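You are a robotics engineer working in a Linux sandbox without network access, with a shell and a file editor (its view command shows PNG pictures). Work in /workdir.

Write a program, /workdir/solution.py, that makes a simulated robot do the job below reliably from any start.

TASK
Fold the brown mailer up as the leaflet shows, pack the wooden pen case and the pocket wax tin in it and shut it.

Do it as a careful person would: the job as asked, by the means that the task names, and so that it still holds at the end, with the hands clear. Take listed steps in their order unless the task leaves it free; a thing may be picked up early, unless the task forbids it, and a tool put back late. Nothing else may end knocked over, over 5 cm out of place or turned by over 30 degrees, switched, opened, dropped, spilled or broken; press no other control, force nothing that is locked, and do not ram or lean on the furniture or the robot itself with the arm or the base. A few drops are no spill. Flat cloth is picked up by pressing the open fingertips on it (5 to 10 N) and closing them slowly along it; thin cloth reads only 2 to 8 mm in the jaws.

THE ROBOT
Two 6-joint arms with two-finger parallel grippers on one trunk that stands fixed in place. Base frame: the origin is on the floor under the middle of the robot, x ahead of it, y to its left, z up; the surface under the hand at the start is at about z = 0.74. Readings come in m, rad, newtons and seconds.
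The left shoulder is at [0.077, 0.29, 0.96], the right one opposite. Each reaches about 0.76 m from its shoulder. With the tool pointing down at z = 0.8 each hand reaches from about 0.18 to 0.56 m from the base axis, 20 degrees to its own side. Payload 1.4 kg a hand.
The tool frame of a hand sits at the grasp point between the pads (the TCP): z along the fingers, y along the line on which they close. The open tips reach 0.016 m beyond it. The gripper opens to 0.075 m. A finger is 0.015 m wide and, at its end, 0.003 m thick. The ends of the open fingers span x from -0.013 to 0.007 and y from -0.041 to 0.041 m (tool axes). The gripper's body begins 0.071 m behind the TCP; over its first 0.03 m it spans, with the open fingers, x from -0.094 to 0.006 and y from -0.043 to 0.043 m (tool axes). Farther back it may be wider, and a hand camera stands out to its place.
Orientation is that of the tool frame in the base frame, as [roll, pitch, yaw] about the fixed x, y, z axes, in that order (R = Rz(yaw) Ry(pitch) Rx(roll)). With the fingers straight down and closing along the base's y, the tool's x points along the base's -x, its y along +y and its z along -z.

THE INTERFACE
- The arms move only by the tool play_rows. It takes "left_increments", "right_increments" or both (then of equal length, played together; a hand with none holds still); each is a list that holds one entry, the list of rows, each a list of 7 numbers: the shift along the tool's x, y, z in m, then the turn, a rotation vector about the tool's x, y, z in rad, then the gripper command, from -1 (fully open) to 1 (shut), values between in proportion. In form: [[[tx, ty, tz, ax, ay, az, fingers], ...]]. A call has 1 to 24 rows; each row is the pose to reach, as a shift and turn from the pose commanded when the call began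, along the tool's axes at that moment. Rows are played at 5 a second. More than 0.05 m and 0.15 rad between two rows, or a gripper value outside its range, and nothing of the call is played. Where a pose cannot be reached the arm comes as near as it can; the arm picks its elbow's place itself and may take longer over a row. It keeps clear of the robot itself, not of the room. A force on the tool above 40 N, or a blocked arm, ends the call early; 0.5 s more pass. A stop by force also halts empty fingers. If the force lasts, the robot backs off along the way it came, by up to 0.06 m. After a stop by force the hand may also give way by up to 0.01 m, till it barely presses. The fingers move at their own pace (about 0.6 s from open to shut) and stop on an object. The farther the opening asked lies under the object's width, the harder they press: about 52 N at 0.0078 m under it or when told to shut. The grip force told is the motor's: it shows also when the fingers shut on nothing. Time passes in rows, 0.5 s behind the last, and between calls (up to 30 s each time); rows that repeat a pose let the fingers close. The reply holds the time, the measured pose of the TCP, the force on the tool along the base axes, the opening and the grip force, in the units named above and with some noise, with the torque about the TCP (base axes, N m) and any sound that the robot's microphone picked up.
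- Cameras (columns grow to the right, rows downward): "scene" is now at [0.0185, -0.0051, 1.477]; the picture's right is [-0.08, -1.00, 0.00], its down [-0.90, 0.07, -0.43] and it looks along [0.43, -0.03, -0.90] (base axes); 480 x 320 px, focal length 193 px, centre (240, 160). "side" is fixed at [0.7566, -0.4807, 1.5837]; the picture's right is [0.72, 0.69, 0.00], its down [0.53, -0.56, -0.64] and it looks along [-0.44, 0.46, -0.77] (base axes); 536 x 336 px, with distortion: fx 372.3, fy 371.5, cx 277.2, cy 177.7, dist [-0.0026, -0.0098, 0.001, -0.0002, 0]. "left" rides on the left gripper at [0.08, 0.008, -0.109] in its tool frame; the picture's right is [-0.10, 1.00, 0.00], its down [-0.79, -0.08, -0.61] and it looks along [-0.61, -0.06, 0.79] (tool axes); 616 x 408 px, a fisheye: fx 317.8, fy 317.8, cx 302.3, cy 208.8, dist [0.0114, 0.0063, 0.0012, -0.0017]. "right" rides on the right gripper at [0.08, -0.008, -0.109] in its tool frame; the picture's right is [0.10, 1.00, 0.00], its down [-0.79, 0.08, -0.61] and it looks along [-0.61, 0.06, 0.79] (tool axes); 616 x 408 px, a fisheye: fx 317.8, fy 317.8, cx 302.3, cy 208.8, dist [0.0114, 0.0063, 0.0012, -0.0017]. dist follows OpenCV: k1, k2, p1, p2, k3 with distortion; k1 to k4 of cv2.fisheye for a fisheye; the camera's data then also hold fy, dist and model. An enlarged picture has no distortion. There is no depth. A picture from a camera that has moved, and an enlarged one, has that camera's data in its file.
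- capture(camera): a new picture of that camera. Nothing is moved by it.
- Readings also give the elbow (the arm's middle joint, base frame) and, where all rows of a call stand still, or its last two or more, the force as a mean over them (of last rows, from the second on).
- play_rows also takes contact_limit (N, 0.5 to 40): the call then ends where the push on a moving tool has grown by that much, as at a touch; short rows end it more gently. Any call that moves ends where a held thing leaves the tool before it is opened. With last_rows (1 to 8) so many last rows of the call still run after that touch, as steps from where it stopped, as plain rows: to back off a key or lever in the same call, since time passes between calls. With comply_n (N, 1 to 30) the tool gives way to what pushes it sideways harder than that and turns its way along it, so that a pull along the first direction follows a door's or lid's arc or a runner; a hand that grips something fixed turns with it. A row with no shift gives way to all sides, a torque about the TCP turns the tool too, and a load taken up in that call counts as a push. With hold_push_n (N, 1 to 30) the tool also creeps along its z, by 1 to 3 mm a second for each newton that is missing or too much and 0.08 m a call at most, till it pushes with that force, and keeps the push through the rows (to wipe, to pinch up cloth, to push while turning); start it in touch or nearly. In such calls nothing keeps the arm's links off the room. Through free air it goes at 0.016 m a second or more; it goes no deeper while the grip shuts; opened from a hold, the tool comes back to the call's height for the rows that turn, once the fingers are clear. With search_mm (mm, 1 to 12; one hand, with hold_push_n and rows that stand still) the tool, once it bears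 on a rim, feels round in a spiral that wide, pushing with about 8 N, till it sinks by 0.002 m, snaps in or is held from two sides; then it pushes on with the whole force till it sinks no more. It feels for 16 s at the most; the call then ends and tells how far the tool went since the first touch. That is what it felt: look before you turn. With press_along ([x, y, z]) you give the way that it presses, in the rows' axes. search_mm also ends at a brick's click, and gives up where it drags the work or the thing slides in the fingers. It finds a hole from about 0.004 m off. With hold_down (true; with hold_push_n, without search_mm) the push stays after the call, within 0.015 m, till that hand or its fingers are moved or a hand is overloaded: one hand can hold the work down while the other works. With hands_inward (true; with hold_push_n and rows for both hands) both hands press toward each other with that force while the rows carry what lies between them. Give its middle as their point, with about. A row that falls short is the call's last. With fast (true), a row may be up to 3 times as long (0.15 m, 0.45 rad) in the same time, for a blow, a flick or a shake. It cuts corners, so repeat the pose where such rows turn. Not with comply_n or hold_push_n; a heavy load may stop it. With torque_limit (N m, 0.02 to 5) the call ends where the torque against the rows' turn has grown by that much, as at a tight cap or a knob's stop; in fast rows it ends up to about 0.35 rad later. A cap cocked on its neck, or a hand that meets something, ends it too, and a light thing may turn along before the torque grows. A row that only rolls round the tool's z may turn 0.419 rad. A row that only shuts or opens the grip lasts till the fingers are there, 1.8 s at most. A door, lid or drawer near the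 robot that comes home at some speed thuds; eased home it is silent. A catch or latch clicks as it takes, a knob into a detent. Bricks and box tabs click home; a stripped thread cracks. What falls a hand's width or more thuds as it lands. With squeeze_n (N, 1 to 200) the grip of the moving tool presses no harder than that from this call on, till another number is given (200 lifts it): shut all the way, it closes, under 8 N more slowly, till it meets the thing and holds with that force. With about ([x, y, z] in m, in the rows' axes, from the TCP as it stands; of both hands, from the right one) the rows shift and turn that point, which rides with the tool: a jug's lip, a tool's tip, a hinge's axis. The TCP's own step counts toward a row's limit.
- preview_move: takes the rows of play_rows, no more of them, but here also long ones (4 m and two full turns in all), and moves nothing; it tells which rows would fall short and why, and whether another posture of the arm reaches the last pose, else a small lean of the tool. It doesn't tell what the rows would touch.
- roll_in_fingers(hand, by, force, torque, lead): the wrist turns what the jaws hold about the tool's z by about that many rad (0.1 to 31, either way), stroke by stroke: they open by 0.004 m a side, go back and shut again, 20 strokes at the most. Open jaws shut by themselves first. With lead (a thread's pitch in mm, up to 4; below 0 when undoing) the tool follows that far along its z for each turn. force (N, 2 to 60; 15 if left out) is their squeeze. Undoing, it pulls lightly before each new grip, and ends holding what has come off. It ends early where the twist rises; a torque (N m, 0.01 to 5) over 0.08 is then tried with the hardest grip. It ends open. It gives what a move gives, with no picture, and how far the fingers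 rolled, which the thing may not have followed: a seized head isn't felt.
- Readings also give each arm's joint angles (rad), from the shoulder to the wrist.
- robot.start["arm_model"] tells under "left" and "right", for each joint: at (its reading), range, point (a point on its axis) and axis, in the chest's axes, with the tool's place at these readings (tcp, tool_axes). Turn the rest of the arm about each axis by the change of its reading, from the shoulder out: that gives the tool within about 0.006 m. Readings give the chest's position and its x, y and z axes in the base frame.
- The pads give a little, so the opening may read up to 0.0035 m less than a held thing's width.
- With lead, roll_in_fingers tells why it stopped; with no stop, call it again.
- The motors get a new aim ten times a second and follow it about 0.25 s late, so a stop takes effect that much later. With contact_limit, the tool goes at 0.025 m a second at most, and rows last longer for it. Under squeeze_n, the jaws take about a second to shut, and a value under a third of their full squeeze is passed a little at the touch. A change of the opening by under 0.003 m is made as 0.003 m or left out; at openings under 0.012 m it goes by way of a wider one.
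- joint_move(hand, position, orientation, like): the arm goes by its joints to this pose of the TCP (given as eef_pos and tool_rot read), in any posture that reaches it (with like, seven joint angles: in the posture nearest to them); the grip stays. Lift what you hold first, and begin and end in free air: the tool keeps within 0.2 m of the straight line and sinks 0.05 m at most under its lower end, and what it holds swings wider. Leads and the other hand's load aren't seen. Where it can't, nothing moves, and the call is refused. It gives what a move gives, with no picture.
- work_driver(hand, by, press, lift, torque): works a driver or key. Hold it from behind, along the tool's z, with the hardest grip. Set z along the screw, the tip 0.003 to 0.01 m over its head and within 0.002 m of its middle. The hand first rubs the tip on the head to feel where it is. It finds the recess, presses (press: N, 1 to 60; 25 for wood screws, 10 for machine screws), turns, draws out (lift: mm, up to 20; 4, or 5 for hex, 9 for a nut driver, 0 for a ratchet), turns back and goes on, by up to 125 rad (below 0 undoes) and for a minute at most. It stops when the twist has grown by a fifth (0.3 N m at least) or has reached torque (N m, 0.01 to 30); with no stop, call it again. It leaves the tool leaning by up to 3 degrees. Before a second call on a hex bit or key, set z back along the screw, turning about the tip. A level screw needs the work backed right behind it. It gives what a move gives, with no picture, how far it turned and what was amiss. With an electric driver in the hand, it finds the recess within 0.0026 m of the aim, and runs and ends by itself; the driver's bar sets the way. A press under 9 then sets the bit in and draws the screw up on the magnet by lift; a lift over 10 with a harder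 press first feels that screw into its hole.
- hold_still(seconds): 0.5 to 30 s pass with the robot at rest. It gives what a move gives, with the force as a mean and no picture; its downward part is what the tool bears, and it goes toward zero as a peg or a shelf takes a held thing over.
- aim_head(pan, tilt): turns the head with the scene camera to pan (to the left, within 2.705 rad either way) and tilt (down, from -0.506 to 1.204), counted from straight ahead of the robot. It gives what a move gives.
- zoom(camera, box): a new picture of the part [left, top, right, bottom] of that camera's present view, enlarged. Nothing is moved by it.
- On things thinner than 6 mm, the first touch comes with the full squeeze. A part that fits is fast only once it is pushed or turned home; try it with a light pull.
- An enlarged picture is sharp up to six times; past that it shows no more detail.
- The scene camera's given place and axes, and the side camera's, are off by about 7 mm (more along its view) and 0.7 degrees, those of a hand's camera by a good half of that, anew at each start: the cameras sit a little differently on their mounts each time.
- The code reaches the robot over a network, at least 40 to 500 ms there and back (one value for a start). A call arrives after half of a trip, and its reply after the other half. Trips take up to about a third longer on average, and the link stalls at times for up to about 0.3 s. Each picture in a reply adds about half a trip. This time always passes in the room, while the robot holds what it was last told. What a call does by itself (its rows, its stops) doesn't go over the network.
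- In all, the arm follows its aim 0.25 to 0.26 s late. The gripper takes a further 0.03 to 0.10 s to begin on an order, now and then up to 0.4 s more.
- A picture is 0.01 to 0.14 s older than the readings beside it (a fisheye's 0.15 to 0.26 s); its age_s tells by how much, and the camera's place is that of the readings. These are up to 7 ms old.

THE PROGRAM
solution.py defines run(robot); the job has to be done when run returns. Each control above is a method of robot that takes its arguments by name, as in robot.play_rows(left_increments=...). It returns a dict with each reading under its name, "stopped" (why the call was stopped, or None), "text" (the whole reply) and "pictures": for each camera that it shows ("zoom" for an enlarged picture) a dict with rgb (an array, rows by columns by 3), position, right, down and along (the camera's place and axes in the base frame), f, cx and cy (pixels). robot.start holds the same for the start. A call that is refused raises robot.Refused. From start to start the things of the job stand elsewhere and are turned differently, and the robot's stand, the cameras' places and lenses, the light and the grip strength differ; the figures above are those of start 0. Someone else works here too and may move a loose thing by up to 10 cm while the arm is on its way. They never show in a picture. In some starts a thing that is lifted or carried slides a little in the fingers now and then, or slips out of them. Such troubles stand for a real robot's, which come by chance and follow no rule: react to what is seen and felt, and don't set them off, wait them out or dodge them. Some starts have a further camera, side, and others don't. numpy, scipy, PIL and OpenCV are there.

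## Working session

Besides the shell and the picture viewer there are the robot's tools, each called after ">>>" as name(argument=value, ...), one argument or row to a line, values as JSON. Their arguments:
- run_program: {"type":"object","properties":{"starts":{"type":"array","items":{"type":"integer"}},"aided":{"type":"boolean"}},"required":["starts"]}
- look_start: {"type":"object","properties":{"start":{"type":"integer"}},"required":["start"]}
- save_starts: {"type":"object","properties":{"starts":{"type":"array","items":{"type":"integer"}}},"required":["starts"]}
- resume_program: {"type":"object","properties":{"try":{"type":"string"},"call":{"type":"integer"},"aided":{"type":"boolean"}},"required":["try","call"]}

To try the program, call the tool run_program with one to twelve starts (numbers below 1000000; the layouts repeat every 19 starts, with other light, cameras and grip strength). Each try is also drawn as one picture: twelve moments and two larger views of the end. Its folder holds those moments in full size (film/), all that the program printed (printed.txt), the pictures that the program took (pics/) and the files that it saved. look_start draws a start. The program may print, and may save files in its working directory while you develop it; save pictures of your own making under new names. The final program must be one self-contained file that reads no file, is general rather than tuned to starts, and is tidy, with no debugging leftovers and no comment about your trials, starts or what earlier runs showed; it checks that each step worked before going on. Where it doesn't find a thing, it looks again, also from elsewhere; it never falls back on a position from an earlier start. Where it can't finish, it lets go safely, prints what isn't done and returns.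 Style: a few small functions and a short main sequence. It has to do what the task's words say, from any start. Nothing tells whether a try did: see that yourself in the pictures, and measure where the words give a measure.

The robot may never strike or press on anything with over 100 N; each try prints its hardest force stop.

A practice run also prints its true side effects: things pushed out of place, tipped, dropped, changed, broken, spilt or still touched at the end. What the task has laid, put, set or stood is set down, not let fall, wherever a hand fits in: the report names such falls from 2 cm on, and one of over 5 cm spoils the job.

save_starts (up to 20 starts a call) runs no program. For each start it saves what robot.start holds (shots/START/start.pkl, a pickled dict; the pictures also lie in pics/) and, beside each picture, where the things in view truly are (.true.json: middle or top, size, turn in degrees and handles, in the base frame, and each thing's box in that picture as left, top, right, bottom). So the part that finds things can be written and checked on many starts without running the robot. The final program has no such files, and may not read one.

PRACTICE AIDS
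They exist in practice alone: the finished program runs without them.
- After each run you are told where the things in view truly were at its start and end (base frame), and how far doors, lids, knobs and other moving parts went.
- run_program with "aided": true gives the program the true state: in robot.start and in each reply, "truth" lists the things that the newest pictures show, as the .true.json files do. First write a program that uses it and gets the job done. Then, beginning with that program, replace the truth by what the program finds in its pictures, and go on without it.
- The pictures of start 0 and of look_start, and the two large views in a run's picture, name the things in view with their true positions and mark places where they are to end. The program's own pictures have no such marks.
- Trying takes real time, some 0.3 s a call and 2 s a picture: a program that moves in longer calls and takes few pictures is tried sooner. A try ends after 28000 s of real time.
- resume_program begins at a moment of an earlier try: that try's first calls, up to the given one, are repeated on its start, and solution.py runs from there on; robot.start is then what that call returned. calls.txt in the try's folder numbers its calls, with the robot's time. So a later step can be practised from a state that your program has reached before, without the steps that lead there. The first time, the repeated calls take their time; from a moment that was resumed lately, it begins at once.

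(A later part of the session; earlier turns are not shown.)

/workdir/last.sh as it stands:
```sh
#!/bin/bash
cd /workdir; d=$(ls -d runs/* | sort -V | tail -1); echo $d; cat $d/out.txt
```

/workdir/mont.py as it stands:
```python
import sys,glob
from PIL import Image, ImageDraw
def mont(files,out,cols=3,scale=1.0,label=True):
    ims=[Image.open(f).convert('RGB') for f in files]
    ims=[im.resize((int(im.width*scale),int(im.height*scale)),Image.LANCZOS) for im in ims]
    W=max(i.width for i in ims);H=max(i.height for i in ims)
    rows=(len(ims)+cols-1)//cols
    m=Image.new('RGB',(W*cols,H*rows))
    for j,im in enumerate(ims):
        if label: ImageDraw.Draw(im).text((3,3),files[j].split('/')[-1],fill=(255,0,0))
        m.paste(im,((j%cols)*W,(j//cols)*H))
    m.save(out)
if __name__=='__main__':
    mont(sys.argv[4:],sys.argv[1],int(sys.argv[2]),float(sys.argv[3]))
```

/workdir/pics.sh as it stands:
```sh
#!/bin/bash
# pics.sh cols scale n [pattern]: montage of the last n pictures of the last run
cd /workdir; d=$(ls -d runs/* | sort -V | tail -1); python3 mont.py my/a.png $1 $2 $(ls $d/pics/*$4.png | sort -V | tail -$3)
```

>>> resume_program(
  try="runs/018_start1",
  call=66,
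  aided=true,
)

```text
start 1: the program ran to its end; ended at 174 s after 43 calls; force stops 0; side effects: order box is still touched; picture: runs/020_start1/film.png
truly, at the start (base frame, m): brown mailer middle [0.46, -0.001, 0.741], turned -90.0 degrees; wooden pen case middle [0.541, -0.45, 0.749], turned -139.0 degrees; brown mailer inside top [0.464, -0.001, 0.743], turned -90.0 degrees; pocket wax tin middle [0.59, 0.239, 0.749], turned 50.0 degrees; brown mailer left inner wall middle [0.46, 0.197, 0.741], turned to 0.0 degrees (shut 90.0, open 0.0); brown mailer left wall top middle [0.46, 0.164, 0.741], turned to 0.0 degrees (shut 90.0, open 0.0); brown mailer left front ear middle [0.373, 0.121, 0.741], turned to -0.0 degrees (shut 90.0, open 0.0); brown mailer right inner wall middle [0.46, -0.2, 0.741], turned to 0.0 degrees (shut 90.0, open 0.0); brown mailer left outer wall middle [0.46, 0.13, 0.741], turned to -0.0 degrees (shut 90.0, open 0.0)
truly, at the end (base frame, m): brown mailer middle [0.365, 0.0, 0.741], turned -93.0 degrees; wooden pen case middle [0.541, -0.45, 0.749], turned -139.0 degrees; brown mailer inside top [0.369, 0.0, 0.743], turned -93.0 degrees; pocket wax tin middle [0.59, 0.239, 0.749], turned 50.0 degrees; brown mailer right outer wall middle [0.358, -0.131, 0.742], turned to 0.1 degrees (shut 90.0, open 0.0); brown mailer right wall top middle [0.356, -0.165, 0.742], turned to 0.1 degrees (shut 90.0, open 0.0); brown mailer right back ear middle [0.444, -0.128, 0.747], turned to -0.9 degrees (shut 90.0, open 0.0); brown mailer right front ear middle [0.272, -0.118, 0.742], turned to 0.1 degrees (shut 90.0, open 0.0); brown mailer back wall middle [0.452, -0.005, 0.748], turned to 12.4 degrees (shut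 90.0, open 0.0); brown mailer front wall middle [0.277, 0.005, 0.742], turned to 0.0 degrees (shut 90.0, open 0.0); brown mailer right inner wall middle [0.354, -0.199, 0.742], turned to -0.0 degrees (shut 90.0, open 0.0); brown mailer left lid wing middle [0.54, 0.097, 0.78], turned to 40.5 degrees (shut 90.0, open 0.0); brown mailer left back ear middle [0.457, 0.118, 0.748], turned to 0.1 degrees (shut 90.0, open 0.0); brown mailer lid middle [0.537, -0.009, 0.765], turned to -1.3 degrees (shut 90.0, open 0.0); brown mailer right lid wing middle [0.531, -0.121, 0.766], turned to 0.0 degrees (shut 90.0, open 0.0); brown mailer left outer wall middle [0.372, 0.131, 0.741], turned to -0.0 degrees (shut 90.0, open 0.0)
truly, parts that move: brown mailer left inner wall turns from 90 (shut) to 0 (open) degrees: 0 at the start, 0 to 0 on the way, -0 at the end; brown mailer left wall top turns from 90 (shut) to 0 (open) degrees: 0 at the start, 0 to 0.2 on the way, 0.2 at the end; brown mailer left front ear turns from 90 (shut) to 0 (open) degrees: -0 at the start, -0 to -0 on the way, 0 at the end; brown mailer right inner wall turns from 90 (shut) to 0 (open) degrees: 0 at the start, 0 to 0 on the way, -0 at the end; brown mailer left outer wall turns from 90 (shut) to 0 (open) degrees: -0 at the start, -0 to -0 on the way, -0 at the end; brown mailer left back ear turns from 90 (shut) to 0 (open) degrees: 0 at the start, 0 to 0.1 on the way, 0.1 at the end; brown mailer left lid wing turns from 90 (shut) to 0 (open) degrees: 0 at the start, 0 to 53.6 on the way, 40.5 at the end; brown mailer back wall turns from 90 (shut) to 0 (open) degrees: -0 at the start, -0 to 39 on the way, 12.4 at the end
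```

```bash
cd /workdir; ./last.sh | head -60; ./pics.sh 3 .8 6
```

```text
runs/020_start1
126  box+1,-3,+1
72 over l [-109.4  190.2   11.5] e [ 0.2 -2.9 -2.1] [-0.7  0.1 -0.6] F [ 1  7 -3] w74.9  box+1,-3,+1
75 pressed l [-112.2  185.9   -2.7] e [-2.6 -7.2 -7.3] [-0.7  1.6 -1.3] F [-1 -6 27] w74.9  box+1,-3,+1
77 gripped l [-111.   186.8   -2.6] e [-1.4 -6.3 -7.3] [-0.4  1.4 -1.4] F [-2 -5 27] w65.5  box+0,-3,+1
78 lean l [-105.5  189.6    9.3] e [ 2.8 -3.5 -2.8] [-0.9 -0.  -1.7] F [-3 -9 28] w64.6 lw=16 box+0,-3,+1
79 lean l [-102.1  190.4   18.3] e [ 3.3 -2.7 -0.7] [-0.8  0.1 -0.8] F [-3 -6 26] w60.7 lw=33 box+0,-3,+1
80 lean l [-102.6  190.4   22.1] e [-1.8 -2.7 -2.9] [-0.8  0.8  0.1] F [-2  1 24] w48.2 lw=42 box+0,-4,+1
84 open l [-103.1  200.1   83.7] e [-2.3  7.   8.6] [ 1.2  1.6 -0.4] F [ 2  5 -2] w58.3 lw=14 box+1,-3,+1
STATE pried call 84
90 hold r [61.7  2.2  1.8] e [ 1.5  3.2 -2.5] [ 2.2 -0.2  0.6] F [ 0  2 16] w0.0 lw=14 box+1,-3,+1
97 lw=14 box-13,-5,+0
STATE held call 92
98 down l [-157.7  188.     0.5] e [-1.7  3.  -1.5] [0.9 0.7 0.2] F [ 0 -1  6] w0.0 lw=14 box-13,-5,+0
99 under l [-143.7  195.9    1.8] e [-23.7  10.9  -0.2] [0.2 1.6 3. ] F [-8  6  3] w0.0 lw=14 box-13,-5,+0
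101 a25 l [-106.6  173.2   42.4] e [-12.6   3.4 -19.7] [-1.   2.7  1.9] F [-2 10 -5] w0.0 back=13 lid=5 lw=53 box-13,-3,-1
102 a50 l [-101.8  146.7   86.6] e [-19.8  13.  -17.3] [0.6 3.8 3.4] F [-5  9 -4] w0.0 back=39 lid=7 lw=54 box-11,-0,-3
103 a75 l [-83.   92.7 123.2] e [-1.   9.5 -3.3] [1.1 2.  1.6] F [ 0  5 -1] w0.0 back=12 lid=-1 lw=41 box-11,-0,-3
104 a100 l [-84.9  31.  123.9] e [-2.9  2.9 -1.7] [-0.5  1.2  1.3] F [ 0  5 -2] w0.0 back=12 lid~-1 lw~41 box-11,-0,-3
105 a120 l [-83.1 -12.2 107.8] e [-1.1  0.5 -0.3] [-0.8  0.4  0.7] F [-1  5 -3] w0.0 back=12 lid~-1 lw~41 box-11,-0,-3
106 settled l [-83.1 -12.2 107.8] e [-1.1  0.5 -0.3] [-0.8  0.4  0.7] F [-1  5 -3] w0.0 back=12 lid~-1 lw~41 box-11,-0,-3
STATE over call 106
107 back l [-81.2  97.5 138.9] e [0.8 0.2 0.8] [ 0.7  0.2 -0.3] F [ 1 -7  0] w0.0 back=12 lid=-1 lw=40 box-11,-0,-3
108 wait l [-81.9  97.6 138.8] e [0.1 0.2 0.7] [ 0.4  0.2 -0.3] F [ 0 -6  1] w0.0 back=12 lid=-1 lw=40 box-11,-0,-3
STATE back call 109
```

View /workdir/my/a.png

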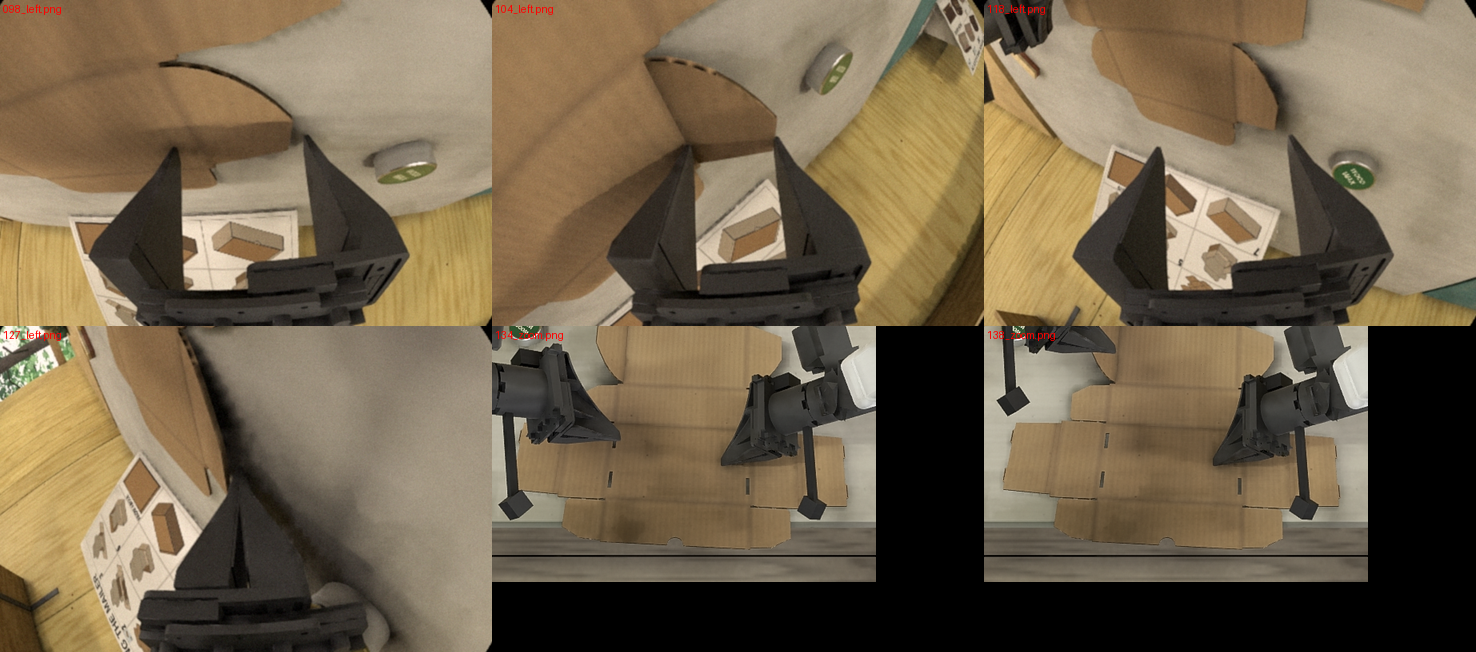

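```bash
cd /workdir && ls && wc -l src/*.py && cat mk.sh extra.txt last.sh pics.sh
```

```text
__pycache__
dev.py
last.sh
mk.sh
mont.py
my
old
pics
pics.sh
runs
shots
solution.py
src
start0
   47 src/box.py
   49 src/calib.py
   28 src/cam.py
   96 src/dbg.py
   31 src/e5.py
   21 src/e6.py
   13 src/e7.py
   95 src/flat.py
  129 src/fold.py
   71 src/geo.py
   46 src/kin.py
  117 src/rig.py
  743 total
#!/bin/bash
cd /workdir/src; out=/workdir/solution.py; : > $out
for f in geo kin cam box flat rig calib fold $(cat ../extra.txt 2>/dev/null) "$@"; do cat $f.py >> $out; printf '\n\n' >> $out; done
python3 -m py_compile $out
#!/bin/bash
cd /workdir; d=$(ls -d runs/* | sort -V | tail -1); echo $d; cat $d/out.txt
#!/bin/bash
# pics.sh cols scale n [pattern]: montage of the last n pictures of the last run
cd /workdir; d=$(ls -d runs/* | sort -V | tail -1); python3 mont.py my/a.png $1 $2 $(ls $d/pics/*$4.png | sort -V | tail -$3)cat: extra.txt: No such file or directory
```

```bash
cd /workdir && cat src/geo.py src/kin.py src/cam.py src/box.py
```

```text
"""Folds the mailer in the leaflet's order, packs the pen case and the tin, and shuts the lid.

Lengths are in mm and angles in degrees (joint angles in rad). The mailer's frame lies on the table under the middle
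of its floor: X runs along the box to the right, Y from the front wall toward the lid, Z up.
"""
import cv2
import numpy as np
from scipy.optimize import least_squares
from scipy.spatial.transform import Rotation


# ---------------------------------------------------------------- geometry

def unit(v):
    return np.asarray(v, float) / np.linalg.norm(v)


def rot(axis, deg):
    axis = np.eye(3)['xyz'.index(axis)] if isinstance(axis, str) else unit(axis)
    return cv2.Rodrigues(np.radians(deg) * axis)[0]


def rotvec(R):
    return Rotation.from_matrix(R).as_rotvec()


def pose(p=(0, 0, 0), R=np.eye(3)):
    T = np.eye(4)
    T[:3, :3], T[:3, 3] = R, p
    return T


def inv(T):
    return pose(-T[:3, :3].T @ T[:3, 3], T[:3, :3].T)


def apply(T, P):
    return np.asarray(P, float) @ T[:3, :3].T + T[:3, 3]


def about(point, axis, deg):
    R = rot(axis, deg)
    return pose(point - R @ point, R)


def nudge(x):
    return pose(x[:3], cv2.Rodrigues(np.radians(x[3:6]))[0])


def slide(x):
    return pose([x[0], x[1], 0], rot('z', x[2]))


def heading(T):
    return np.degrees(np.arctan2(T[1, 0], T[0, 0]))


def gap(A, B):
    return np.linalg.norm(B[:3, 3] - A[:3, 3]), np.degrees(np.linalg.norm(rotvec(A[:3, :3].T @ B[:3, :3])))


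def between(A, B, u):
    turn = cv2.Rodrigues(u * rotvec(A[:3, :3].T @ B[:3, :3]))[0]
    return pose(A[:3, 3] + u * (B[:3, 3] - A[:3, 3]), A[:3, :3] @ turn)


def steps(A, B, mm, deg):
    """Poses from A (left out) to B that lie no farther apart than this."""
    d, a = gap(A, B)
    n = int(max(d / mm, a / deg)) + 1
    return [between(A, B, (k + 1) / n) for k in range(n)]
# ---------------------------------------------------------------- the arms
# Hand poses are those of the fingertips: the tool frame, moved forward to the fingers' end.

SIDE = {'left': 1, 'right': -1}
TIP = pose([0, 0, 16])
Q_LOW = np.array([-2.583, -1.535, 0.035, -1.535, 0.035, -2.059])
Q_HIGH = np.array([3.019, 2.059, 3.054, 1.535, 3.106, 2.059])
FRICTION = np.array([7, 23, 16, 22, 22, 26]) / 1000
SAG = np.array([0, 3, 4, 0, 0, 0]) / 1000
STIFFNESS = np.array([80, 80, 80, 40, 10, 10]) * 1000


def joints(side, T):
    """Joint angles (elbow up) for the hand pose T; a pose beyond reach gives a stretched elbow."""
    R = T[:3, :3]
    w = T[:3, 3] - R @ [44, 0, 182.3] - [60, 300 * side, 960]
    swing = np.arctan2(w[1], w[0])
    back = rot('z', -np.degrees(swing))
    z = back @ R[:, 2]
    pitch, yaw = (np.arctan2(-z[2], z[0]) + np.pi / 2) % (2 * np.pi) - np.pi / 2, np.arcsin(np.clip(z[1], -1, 1))
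    r, h = np.hypot(w[0], w[1]) - 20 - 74 * np.cos(pitch), w[2] + 74 * np.sin(pitch)
    a, b = 264, np.hypot(245, 60)
    d = np.clip(np.hypot(r, h), a - b + 0.01, a + b - 0.01)
    upper = np.arctan2(h, r) + np.arccos((a * a + d * d - b * b) / (2 * a * d))
    fore = upper - np.pi + np.arccos((a * a + b * b - d * d) / (2 * a * b)) - np.arctan2(60, 245)
    y = (back.T @ rot('y', np.degrees(pitch)) @ rot('z', np.degrees(yaw))).T @ R[:, 1]
    return np.array([-side * swing, np.pi / 2 - upper, upper - fore, pitch + fore, np.pi / 2 + side * yaw,
                     -side * np.arctan2(y[2], y[1])])


def margin(side, T):
    """How far (rad) the pose stays from the joint limits and from the stretched elbow."""
    q = joints(side, T)
    return min((q - Q_LOW).min(), (Q_HIGH - q).min(), q[2] - 0.3)


def forward(side, q):
    """Hand pose and its 6 x 6 Jacobian at these joint angles."""
    points = np.array([[60, 0, 0], [80, 0, 0], [80, 0, 264], [325, 0, 324], [399, 0, 324], [434, 0, 324]])
    axes = np.array([[0, 0, -side], [0, 1, 0], [0, 1, 0], [0, 1, 0], [0, 0, side], [-side, 0, 0]])
    T, lines = pose([0, 300 * side, 960]), []
    for p, a, turn in zip(points, axes, np.degrees(q) - [0, 0, 90, 0, 90, 0]):
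        lines.append((apply(T, p), T[:3, :3] @ a))
        T = T @ about(p, a, turn)
    T = T @ pose([581.3, 0, 280], rot('y', 90))
    return T, np.array([[*np.cross(a, T[:3, 3] - p), *a] for p, a in lines]).T
# ---------------------------------------------------------------- pictures

class View:
    """One picture with its camera: T is the camera's pose (x right, y down, z along)."""

    def __init__(self, pic):
        self.rgb = np.asarray(pic['rgb'], np.float32)
        axes = Rotation.from_matrix(np.array([pic['right'], pic['down'], pic['along']]).T).as_matrix()
        self.T = pose(np.array(pic['position']) * 1000, axes)
        self.f = np.array([pic['f'], pic.get('fy', pic['f'])])
        self.c = np.array([pic['cx'], pic['cy']]) - 0.5
        self.k = np.array(pic['dist']) if pic.get('model') == 'fisheye' else None

    def pixels(self, P, T=None):
        q = apply(inv(self.T if T is None else T), P)
        if self.k is None:
            return self.c + self.f * q[..., :2] / np.maximum(q[..., 2:], 1)
        r = np.linalg.norm(q[..., :2], axis=-1, keepdims=True) + 1e-9
        a = np.arctan2(r, q[..., 2:])
        return self.c + self.f * q[..., :2] / r * a * np.polyval([*self.k[::-1], 1], a * a)

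    def inside(self, uv, rim=2):
        h, w = self.rgb.shape[:2]
        return (uv[..., 0] > rim) & (uv[..., 0] < w - 1 - rim) & (uv[..., 1] > rim) & (uv[..., 1] < h - 1 - rim)

    def sample(self, uv):
        uv = uv.astype(np.float32)
        return cv2.remap(self.rgb, uv[..., 0], uv[..., 1], cv2.INTER_LINEAR, borderMode=cv2.BORDER_REPLICATE)
# ---------------------------------------------------------------- the mailer

TABLE = 740
# Right half of the flat blank's outline.
HALF = np.array([(0, -108.5), (5, -110), (9, -114), (10.5, -119), (98.5, -119), (98.5, -117.3), (126.5, -115.4),
                 (151.6, -101), (151.5, -64), (148.5, -60.5), (151, -59), (163, -59), (163, -55), (228.6, -52),
                 (228.6, 52), (163, 55), (163, 59), (151, 59), (148.5, 60.5), (151.5, 64), (151.5, 101), (126.5, 115.3),
                 (98.5, 117.3), (98.5, 120), (91, 120), (91, 122), (97, 123), (108, 128), (119.8, 138.2),
                 (130.7, 153.2), (142, 169.3), (142, 207), (91, 224.6), (91, 232), (85.3, 232), (85.3, 267),
                 (83.8, 274.5), (79.5, 281), (73, 285.5), (65.3, 287), (0, 287)])
OUTLINE = np.r_[HALF, HALF[-2:0:-1] * [-1, 1]]


def both_halves(half):
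    return half + [(-x, y) for x, y in half[::-1]]


def make_panels():
    """Each panel's parent, a point on its crease, the crease's axis and its convex outline in the flat blank."""
    ear = [(97.3, 60.5), (148.5, 60.5), (151.5, 64), (151.5, 101), (126.5, 115.3), (97.3, 117.3)]
    panels = {'floor': (None, 0, 0, both_halves([(100.7, -57.5), (100.7, 57.5)])),
              'front': ('floor', (0, -57.5), (-1, 0), both_halves([(98.5, -119), (98.5, -57.5)])),
              'back': ('floor', (0, 57.5), (1, 0), both_halves([(98.5, 57.5), (98.5, 119)])),
              'lid': ('back', (0, 118.6), (1, 0), both_halves([(91, 118.6), (91, 231)])),
              'tuck': ('lid', (0, 230), (1, 0), both_halves([(85.3, 230), (85.3, 267), (83.8, 274.5), (79.5, 281),
                                                             (73, 285.5), (65.3, 287)]))}
    for end, u in (('left', -1), ('right', 1)):
        for name, parent, shape in (
                ('front ear', 'front', [(x, -y) for x, y in ear]), ('back ear', 'back', ear),
                ('outer', 'floor', [(100.7, -59), (162.5, -59), (162.5, 59), (100.7, 59)]),
                ('top', end + ' outer', [(161.8, -55), (168.8, -55), (168.8, 55), (161.8, 55)]),
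                ('inner', end + ' top', [(168.8, -55), (228.6, -52), (228.6, 52), (168.8, 55)]),
                ('wing', 'lid', [(89.5, 122), (97, 123), (108, 128), (119.8, 138.2), (142, 169.3), (142, 207),
                                 (89.5, 225)])):
            panels[f'{end} {name}'] = parent, (u * shape[0][0], 0), (0, -u), [(u * x, y) for x, y in shape]
    return panels


PANELS = make_panels()


def folded(name, angles):
    """Where the creases' angles put this panel: from the flat blank's coordinates to the mailer's frame."""
    parent, point, axis, _ = PANELS[name]
    if parent is None:
        return np.eye(4)
    return folded(parent, angles) @ about(np.array([*point, 1.5]), [*axis, 0], angles.get(name, 0))
```

```bash
cd /workdir && cat src/flat.py src/rig.py src/calib.py
```

```text
# ---------------------------------------------------------------- finding the flat blank

def along_outline(poly, step=4):
    """Points along a closed polygon and its outward normals there."""
    P, N = [], []
    for a, b in zip(poly, np.roll(poly, -1, 0)):
        length = np.linalg.norm(b - a)
        for u in np.arange(3, length - 2, step) if length > 7 else []:
            P.append([*(a + u * (b - a) / length), 2.8])
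            N.append([(b - a)[1] / length, (a - b)[0] / length, 0])
    return np.array(P), np.array(N)


RIM, RIM_OUT = along_outline(OUTLINE)


def rim_edges(view, T, reach):
    """Where brown card meets grey table near each point of the outline, seen from the camera pose T."""
    uv = view.pixels(RIM, T)
    t = view.pixels(RIM + np.cross(RIM_OUT, [0, 0, 1]), T) - uv
    t /= np.linalg.norm(t, axis=1, keepdims=True) + 1e-9
    n = t[:, ::-1] * [1, -1]
    n *= np.sign(((view.pixels(RIM + RIM_OUT, T) - uv) * n).sum(1))[:, None]
    s = np.arange(-reach - 4, reach + 8.1, 0.5)
    c = sum(view.sample(uv[:, None] + s[None, :, None] * n[:, None] + k * t[:, None]) for k in (-1, 0, 1)) / 3
    warm = c[..., 0] - c[..., 2]
    drop = (warm[:, 6:-18] - warm[:, 10:-14]) * (c[:, 24:, 2] > 1.15 * c[:, :-24, 2])
    k, i = np.clip(drop.argmax(1), 1, drop.shape[1] - 2), np.arange(len(uv))
    a, b, c = drop[i, k - 1], drop[i, k], drop[i, k + 1]
    shift = s[8:-16][k] + 0.5 * np.clip((a - c) / (2 * (a - 2 * b + c) - 1e-6), -1, 1)
    return uv + shift[:, None] * n, n, view.inside(uv, 4) & (b > 8)


def fit_rim(view, T, reaches, free=nudge, size=6):
    """Camera pose in the flat blank's frame, its information matrix and the number of edge points that agree."""
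    for reach in reaches:
        e, n, ok = rim_edges(view, T, reach)
        if ok.sum() < 20:
            return T, np.eye(size), 0
        step = (lambda x: T @ free(x)) if size == 6 else (lambda x: free(x) @ T)
        r = least_squares(lambda x: ((view.pixels(RIM[ok], step(x)) - e[ok]) * n[ok]).sum(1), np.zeros(size),
                          loss='cauchy', f_scale=max(reach / 6, 0.5), x_scale='jac', max_nfev=25)
        T = step(r.x)
    return T, r.jac.T @ r.jac, int((abs(r.fun) < 1).sum())


def top_view(view, z, cell, x=(50, 850), y=(-650, 650)):
    """The picture laid on a level plane (rows along x, columns along y), the grid, and which cells it shows."""
    X, Y = np.meshgrid(np.arange(*x, cell), np.arange(*y, cell), indexing='ij')
    P = np.stack([X, Y, np.full(X.shape, z)], -1)
    uv, eye = view.pixels(P), view.T[:3, 3]
    clear = eye[0] + (X - eye[0]) * (eye[2] - 890) / (eye[2] - z) > 165
    return view.sample(uv), P, view.inside(uv) & (clear | (eye[2] < 1300))


def table_tint(rgb, P, seen):
    """Log colour ratios (red to blue, green to blue) of the grey table."""
    c = np.log(rgb[seen & (abs(P[..., 0] - 420) < 200) & (abs(P[..., 1]) < 420)] + 4)
    c = c[c[:, 2] > np.percentile(c[:, 2], 45)]
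    return np.median(c[:, :2] - c[:, 2:], 0)


def find_blank(view):
    """Pose of the flat blank in a head picture and how well its shape matches (0 to 1)."""
    cell = 5
    rgb, P, seen = top_view(view, TABLE + 3, cell)
    c = np.log(rgb + 4)
    brown = np.clip((c[..., 0] - c[..., 2] - table_tint(rgb, P, seen)[0] - 0.27) / 0.12, -1, 1) * seen
    brown = cv2.copyMakeBorder(brown.astype(np.float32), 64, 64, 64, 64, cv2.BORDER_CONSTANT)
    best = (-1,)
    for deg in range(0, 360, 3):
        shape = np.zeros((129, 129), np.uint8)
        cv2.fillPoly(shape, [np.round((OUTLINE @ rot('z', deg)[:2, :2].T / cell + 64)[:, ::-1] * 8).astype(np.int32)], 1, shift=3)
        ring = cv2.dilate(shape, np.ones((11, 11), np.uint8)) - shape
        score = cv2.matchTemplate(brown, (shape / shape.sum() - ring / ring.sum()).astype(np.float32) / 2, cv2.TM_CCORR)
        i = np.unravel_index(score.argmax(), score.shape)
        best = max(best, (score[i], deg, i))
    M = pose([*P[best[2]][:2], TABLE], rot('z', best[1]))
    T = fit_rim(view, inv(M) @ view.T, (8, 4, 3), slide, 3)[0]
    return view.T @ inv(T), float(best[0])


def tip_pixel(grey, guess):
    """The end of the dark finger that stands up into the picture near this pixel."""
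    u0, v0 = np.round(guess).astype(int) - 24
    crop = cv2.resize(cv2.GaussianBlur(grey[v0:v0 + 60, u0:u0 + 48], (0, 0), 0.6), None, fx=4, fy=4, interpolation=cv2.INTER_CUBIC)
    labels = cv2.connectedComponents((crop < (np.percentile(crop[-40:], 10) + np.median(crop[:100])) / 2).astype(np.uint8))[1]
    ys, xs = np.nonzero(labels == np.bincount(labels[-20:].ravel(), minlength=2)[1:].argmax() + 1)
    if len(ys) < 50:
        return guess
    top = np.sort(ys)[12]
    return np.array([u0 + (xs[ys < top + 20].mean() + 0.5) / 4 - 0.5, v0 + (top + 0.5) / 4 - 0.5])


TIPS = np.array([[5.5, -39.2, -0.5], [5.5, 39.2, -0.5]])
# ---------------------------------------------------------------- moving the arms

class Trouble(Exception):
    """A step did not go as it should."""


class Arm:
    """One arm: where it is meant to be (aim), and the command that gets a soft arm with friction there."""

    def __init__(self, name, reply):
        self.name, self.side, self.u = name, SIDE[name], -SIDE[name]
        self.zero, self.mount, self.width = np.zeros(6), np.eye(4), 75
        self.note(reply)
        self.restart()

    def restart(self):
        self.lead, self.trim = np.zeros((2, 6))
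        self.force, self.point = np.zeros((2, 3))
        self.cmd, self.aim, self.q = self.read, self.now(), self.joints_now()

    def note(self, reply):
        R = Rotation.from_euler('xyz', reply[self.name + '_tool_rot']).as_matrix()
        self.read = pose(np.array(reply[self.name + '_eef_pos']) * 1000, R) @ TIP
        self.opening = reply[self.name + '_width'] * 1000

    def joints_now(self):
        return joints(self.side, self.read) + self.zero

    def now(self):
        return forward(self.side, self.joints_now())[0]

    def commands(self, T):
        """The rows that take the hand to T, pushing with its force and leaning into each joint's friction."""
        q = joints(self.side, T)
        q += forward(self.side, q)[1].T @ np.r_[self.force, np.cross(T[:3, :3] @ self.point, self.force)] / STIFFNESS
        lead = np.clip(self.lead + (q - self.q) / 0.002, -1, 1)
        self.trim *= np.clip(1 - abs(lead - self.lead) / 2, 0, 1) * np.exp(-abs(q - self.q) / 0.5)
        start = self.cmd
        self.cmd = forward(self.side, q - self.zero + lead * FRICTION - SAG + self.trim)[0]
        self.aim, self.q, self.lead = T, q, lead
        return [T @ TIP for T in steps(start @ inv(TIP), self.cmd @ inv(TIP), 49, 8.5)]

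    def line(self, *goals, pace=35):
        """Poses from the present aim through the goals, a row apart."""
        return [T for A, B in zip([self.aim, *goals], goals) for T in steps(A, B, pace, min(pace / 2.2, 7.5))]

    def miss(self):
        """How far the worse fingertip is from its aim."""
        tips = [[0, 20, 0], [0, -20, 0], [0, 0, -30]]
        return np.linalg.norm(apply(self.now(), tips) - apply(self.aim, tips), axis=1).max()

    def correct(self):
        error = joints(self.side, self.aim) - self.joints_now()
        off = abs(error) > [0.002, 0.002, 0.002, 0.003, 0.004, 0.008]
        short = off & (error * self.lead > 0)
        self.trim = np.where(short, self.trim + error, np.where(off, 0, self.trim)).clip(-0.09, 0.09)
        self.lead = np.where(off, np.sign(error), self.lead)


class Rig:
    """The robot, with what is known of the mailer: its pose (box) and the angles of its creases."""

    def __init__(self, robot):
        self.robot = robot
        self.left, self.right = self.arms = [Arm(name, robot.start) for name in SIDE]
        self.box, self.angles = np.eye(4), {}

    def call(self, control, **arguments):
        reply = getattr(self.robot, control)(**arguments)
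        for arm in self.arms:
            if arm.name + '_eef_pos' in reply:
                arm.note(reply)
        return reply

    def other(self, arm):
        return self.left if arm is self.right else self.right

    def play(self, paths, **options):
        """Plays one list of hand poses for each arm, together."""
        rows = {arm: [arm.cmd] for arm in paths}
        for i in range(max(map(len, paths.values()))):
            parts = {arm: arm.commands(path[min(i, len(path) - 1)]) for arm, path in paths.items()}
            n = max(map(len, parts.values()))
            for arm, part in parts.items():
                rows[arm] += (part + part[-1:] * n)[:n]
        for i in range(0, max(map(len, rows.values())) - 1, 24):
            increments = {}
            for arm, poses in rows.items():
                moves = [TIP @ inv(poses[i]) @ T @ inv(TIP) for T in poses[i + 1:i + 25]]
                increments[arm.name + '_increments'] = [
                    [np.r_[T[:3, 3] / 1000, rotvec(T[:3, :3]), 1 - arm.width / 37.5].tolist() for T in moves]]
            reply = self.call('play_rows', **increments, **options)
            if reply['stopped'] or 'out of reach' in reply['text']:
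                for arm in paths:
                    arm.restart()
                raise Trouble(reply['stopped'] or 'a pose was out of reach')

    def go(self, arm, *goals, pace=35, width=None, **options):
        arm.width = arm.width if width is None else width
        self.play({arm: arm.line(*goals, pace=pace)}, **options)

    def settle(self, arm, within=1.5, tries=3):
        for _ in range(tries):
            if arm.miss() > within:
                arm.correct()
                self.play({arm: [arm.aim] * 2})

    def grip(self, arm, width, force=200):
        self.go(arm, arm.aim, width=width, squeeze_n=force)

    def press(self, arm, newtons, point=(0, 0, 0)):
        arm.force, arm.point = np.array([0, 0, -newtons], float), np.array(point, float)
        self.play({arm: [arm.aim] * 2})

    def at(self, p, R, tip=(0, 0, 0)):
        """The hand pose with this point of the hand at p; p and R are in the mailer's frame."""
        return self.box @ pose(p, R) @ pose(-np.array(tip))
# ---------------------------------------------------------------- learning where the hands truly are

DOWN = np.diag([-1.0, 1.0, -1.0])


def survey_poses(side, centre):
    x, y = np.clip(centre[0], 330, 400), side * np.clip(side * centre[1], -40, 120)
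    table = [(0, 50, 900, 0, 0, 0), (0, 140, 840, -90, 0, 0), (0, 40, 830, -90, -40, 0), (30, 20, 830, -30, -15, -25),
             (-20, 80, 830, 0, -45, 0), (-10, 100, 840, 45, 0, 0), (-20, 120, 840, -45, 20, 0), (-30, 20, 830, -60, 0, 15)]
    return [pose([x + dx, y + side * dy, z], rot('y', pitch) @ rot('x', side * roll) @ rot('z', side * yaw) @ DOWN) @ TIP
            for dx, dy, z, yaw, roll, pitch in table]


def survey(rig, arm):
    """Pictures of the flat blank from several postures: what the joints read and where the camera truly was."""
    shots, tips, drift = [], [], np.eye(4)
    for T in survey_poses(arm.side, rig.box[:3, 3]):
        if margin(arm.side, T) < 0.08:
            continue
        rig.go(arm, T, T, pace=42)
        view = View(rig.call('capture', camera=arm.name)['pictures'][arm.name])
        camera, information, count = fit_rim(view, inv(rig.box) @ drift @ view.T, (40, 25, 12, 6, 3, 3))
        tips.append([tip_pixel(view.rgb.mean(2), p) for p in view.pixels(apply(arm.read, TIPS))])
        if count > 70:
            drift = rig.box @ camera @ inv(view.T)
            shots.append((joints(arm.side, arm.read), camera, np.linalg.inv(information)))
    return shots, np.median(tips, 0), view, inv(arm.read) @ view.T


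def calibrate(rig, surveys):
    """Finds the joints' zero errors, the cameras' mounts and the blank's pose that explain both surveys."""
    def residuals(x):
        box, out = rig.box @ slide(x[:3]), []
        for arm, (shots, tips, view, mount), p in zip(rig.arms, surveys, x[3:].reshape(2, 12)):
            mount = mount @ nudge(p[6:])
            for q, camera, spread in shots:
                E = inv(box @ camera) @ forward(arm.side, q + np.radians(p[:6]))[0] @ mount
                root = np.linalg.cholesky(spread + np.diag([1] * 3 + [0.3] * 3) ** 2)
                out += list(np.linalg.solve(root, np.r_[E[:3, 3], np.degrees(rotvec(E[:3, :3]))]))
            out += list((view.pixels(TIPS, mount) - tips).ravel() / 0.5)
            out += list(p / np.repeat([1.5, 4, 0.8], [6, 3, 3]))
        return np.array(out)

    x = least_squares(residuals, np.zeros(27), loss='soft_l1', f_scale=2).x
    rig.box = rig.box @ slide(x[:3])
    for arm, p in zip(rig.arms, x[3:].reshape(2, 12)):
        arm.zero, arm.mount = np.radians(p[:6]), nudge(p[6:])
        arm.q = arm.q + arm.zero
        arm.aim = forward(arm.side, arm.q)[0]
```

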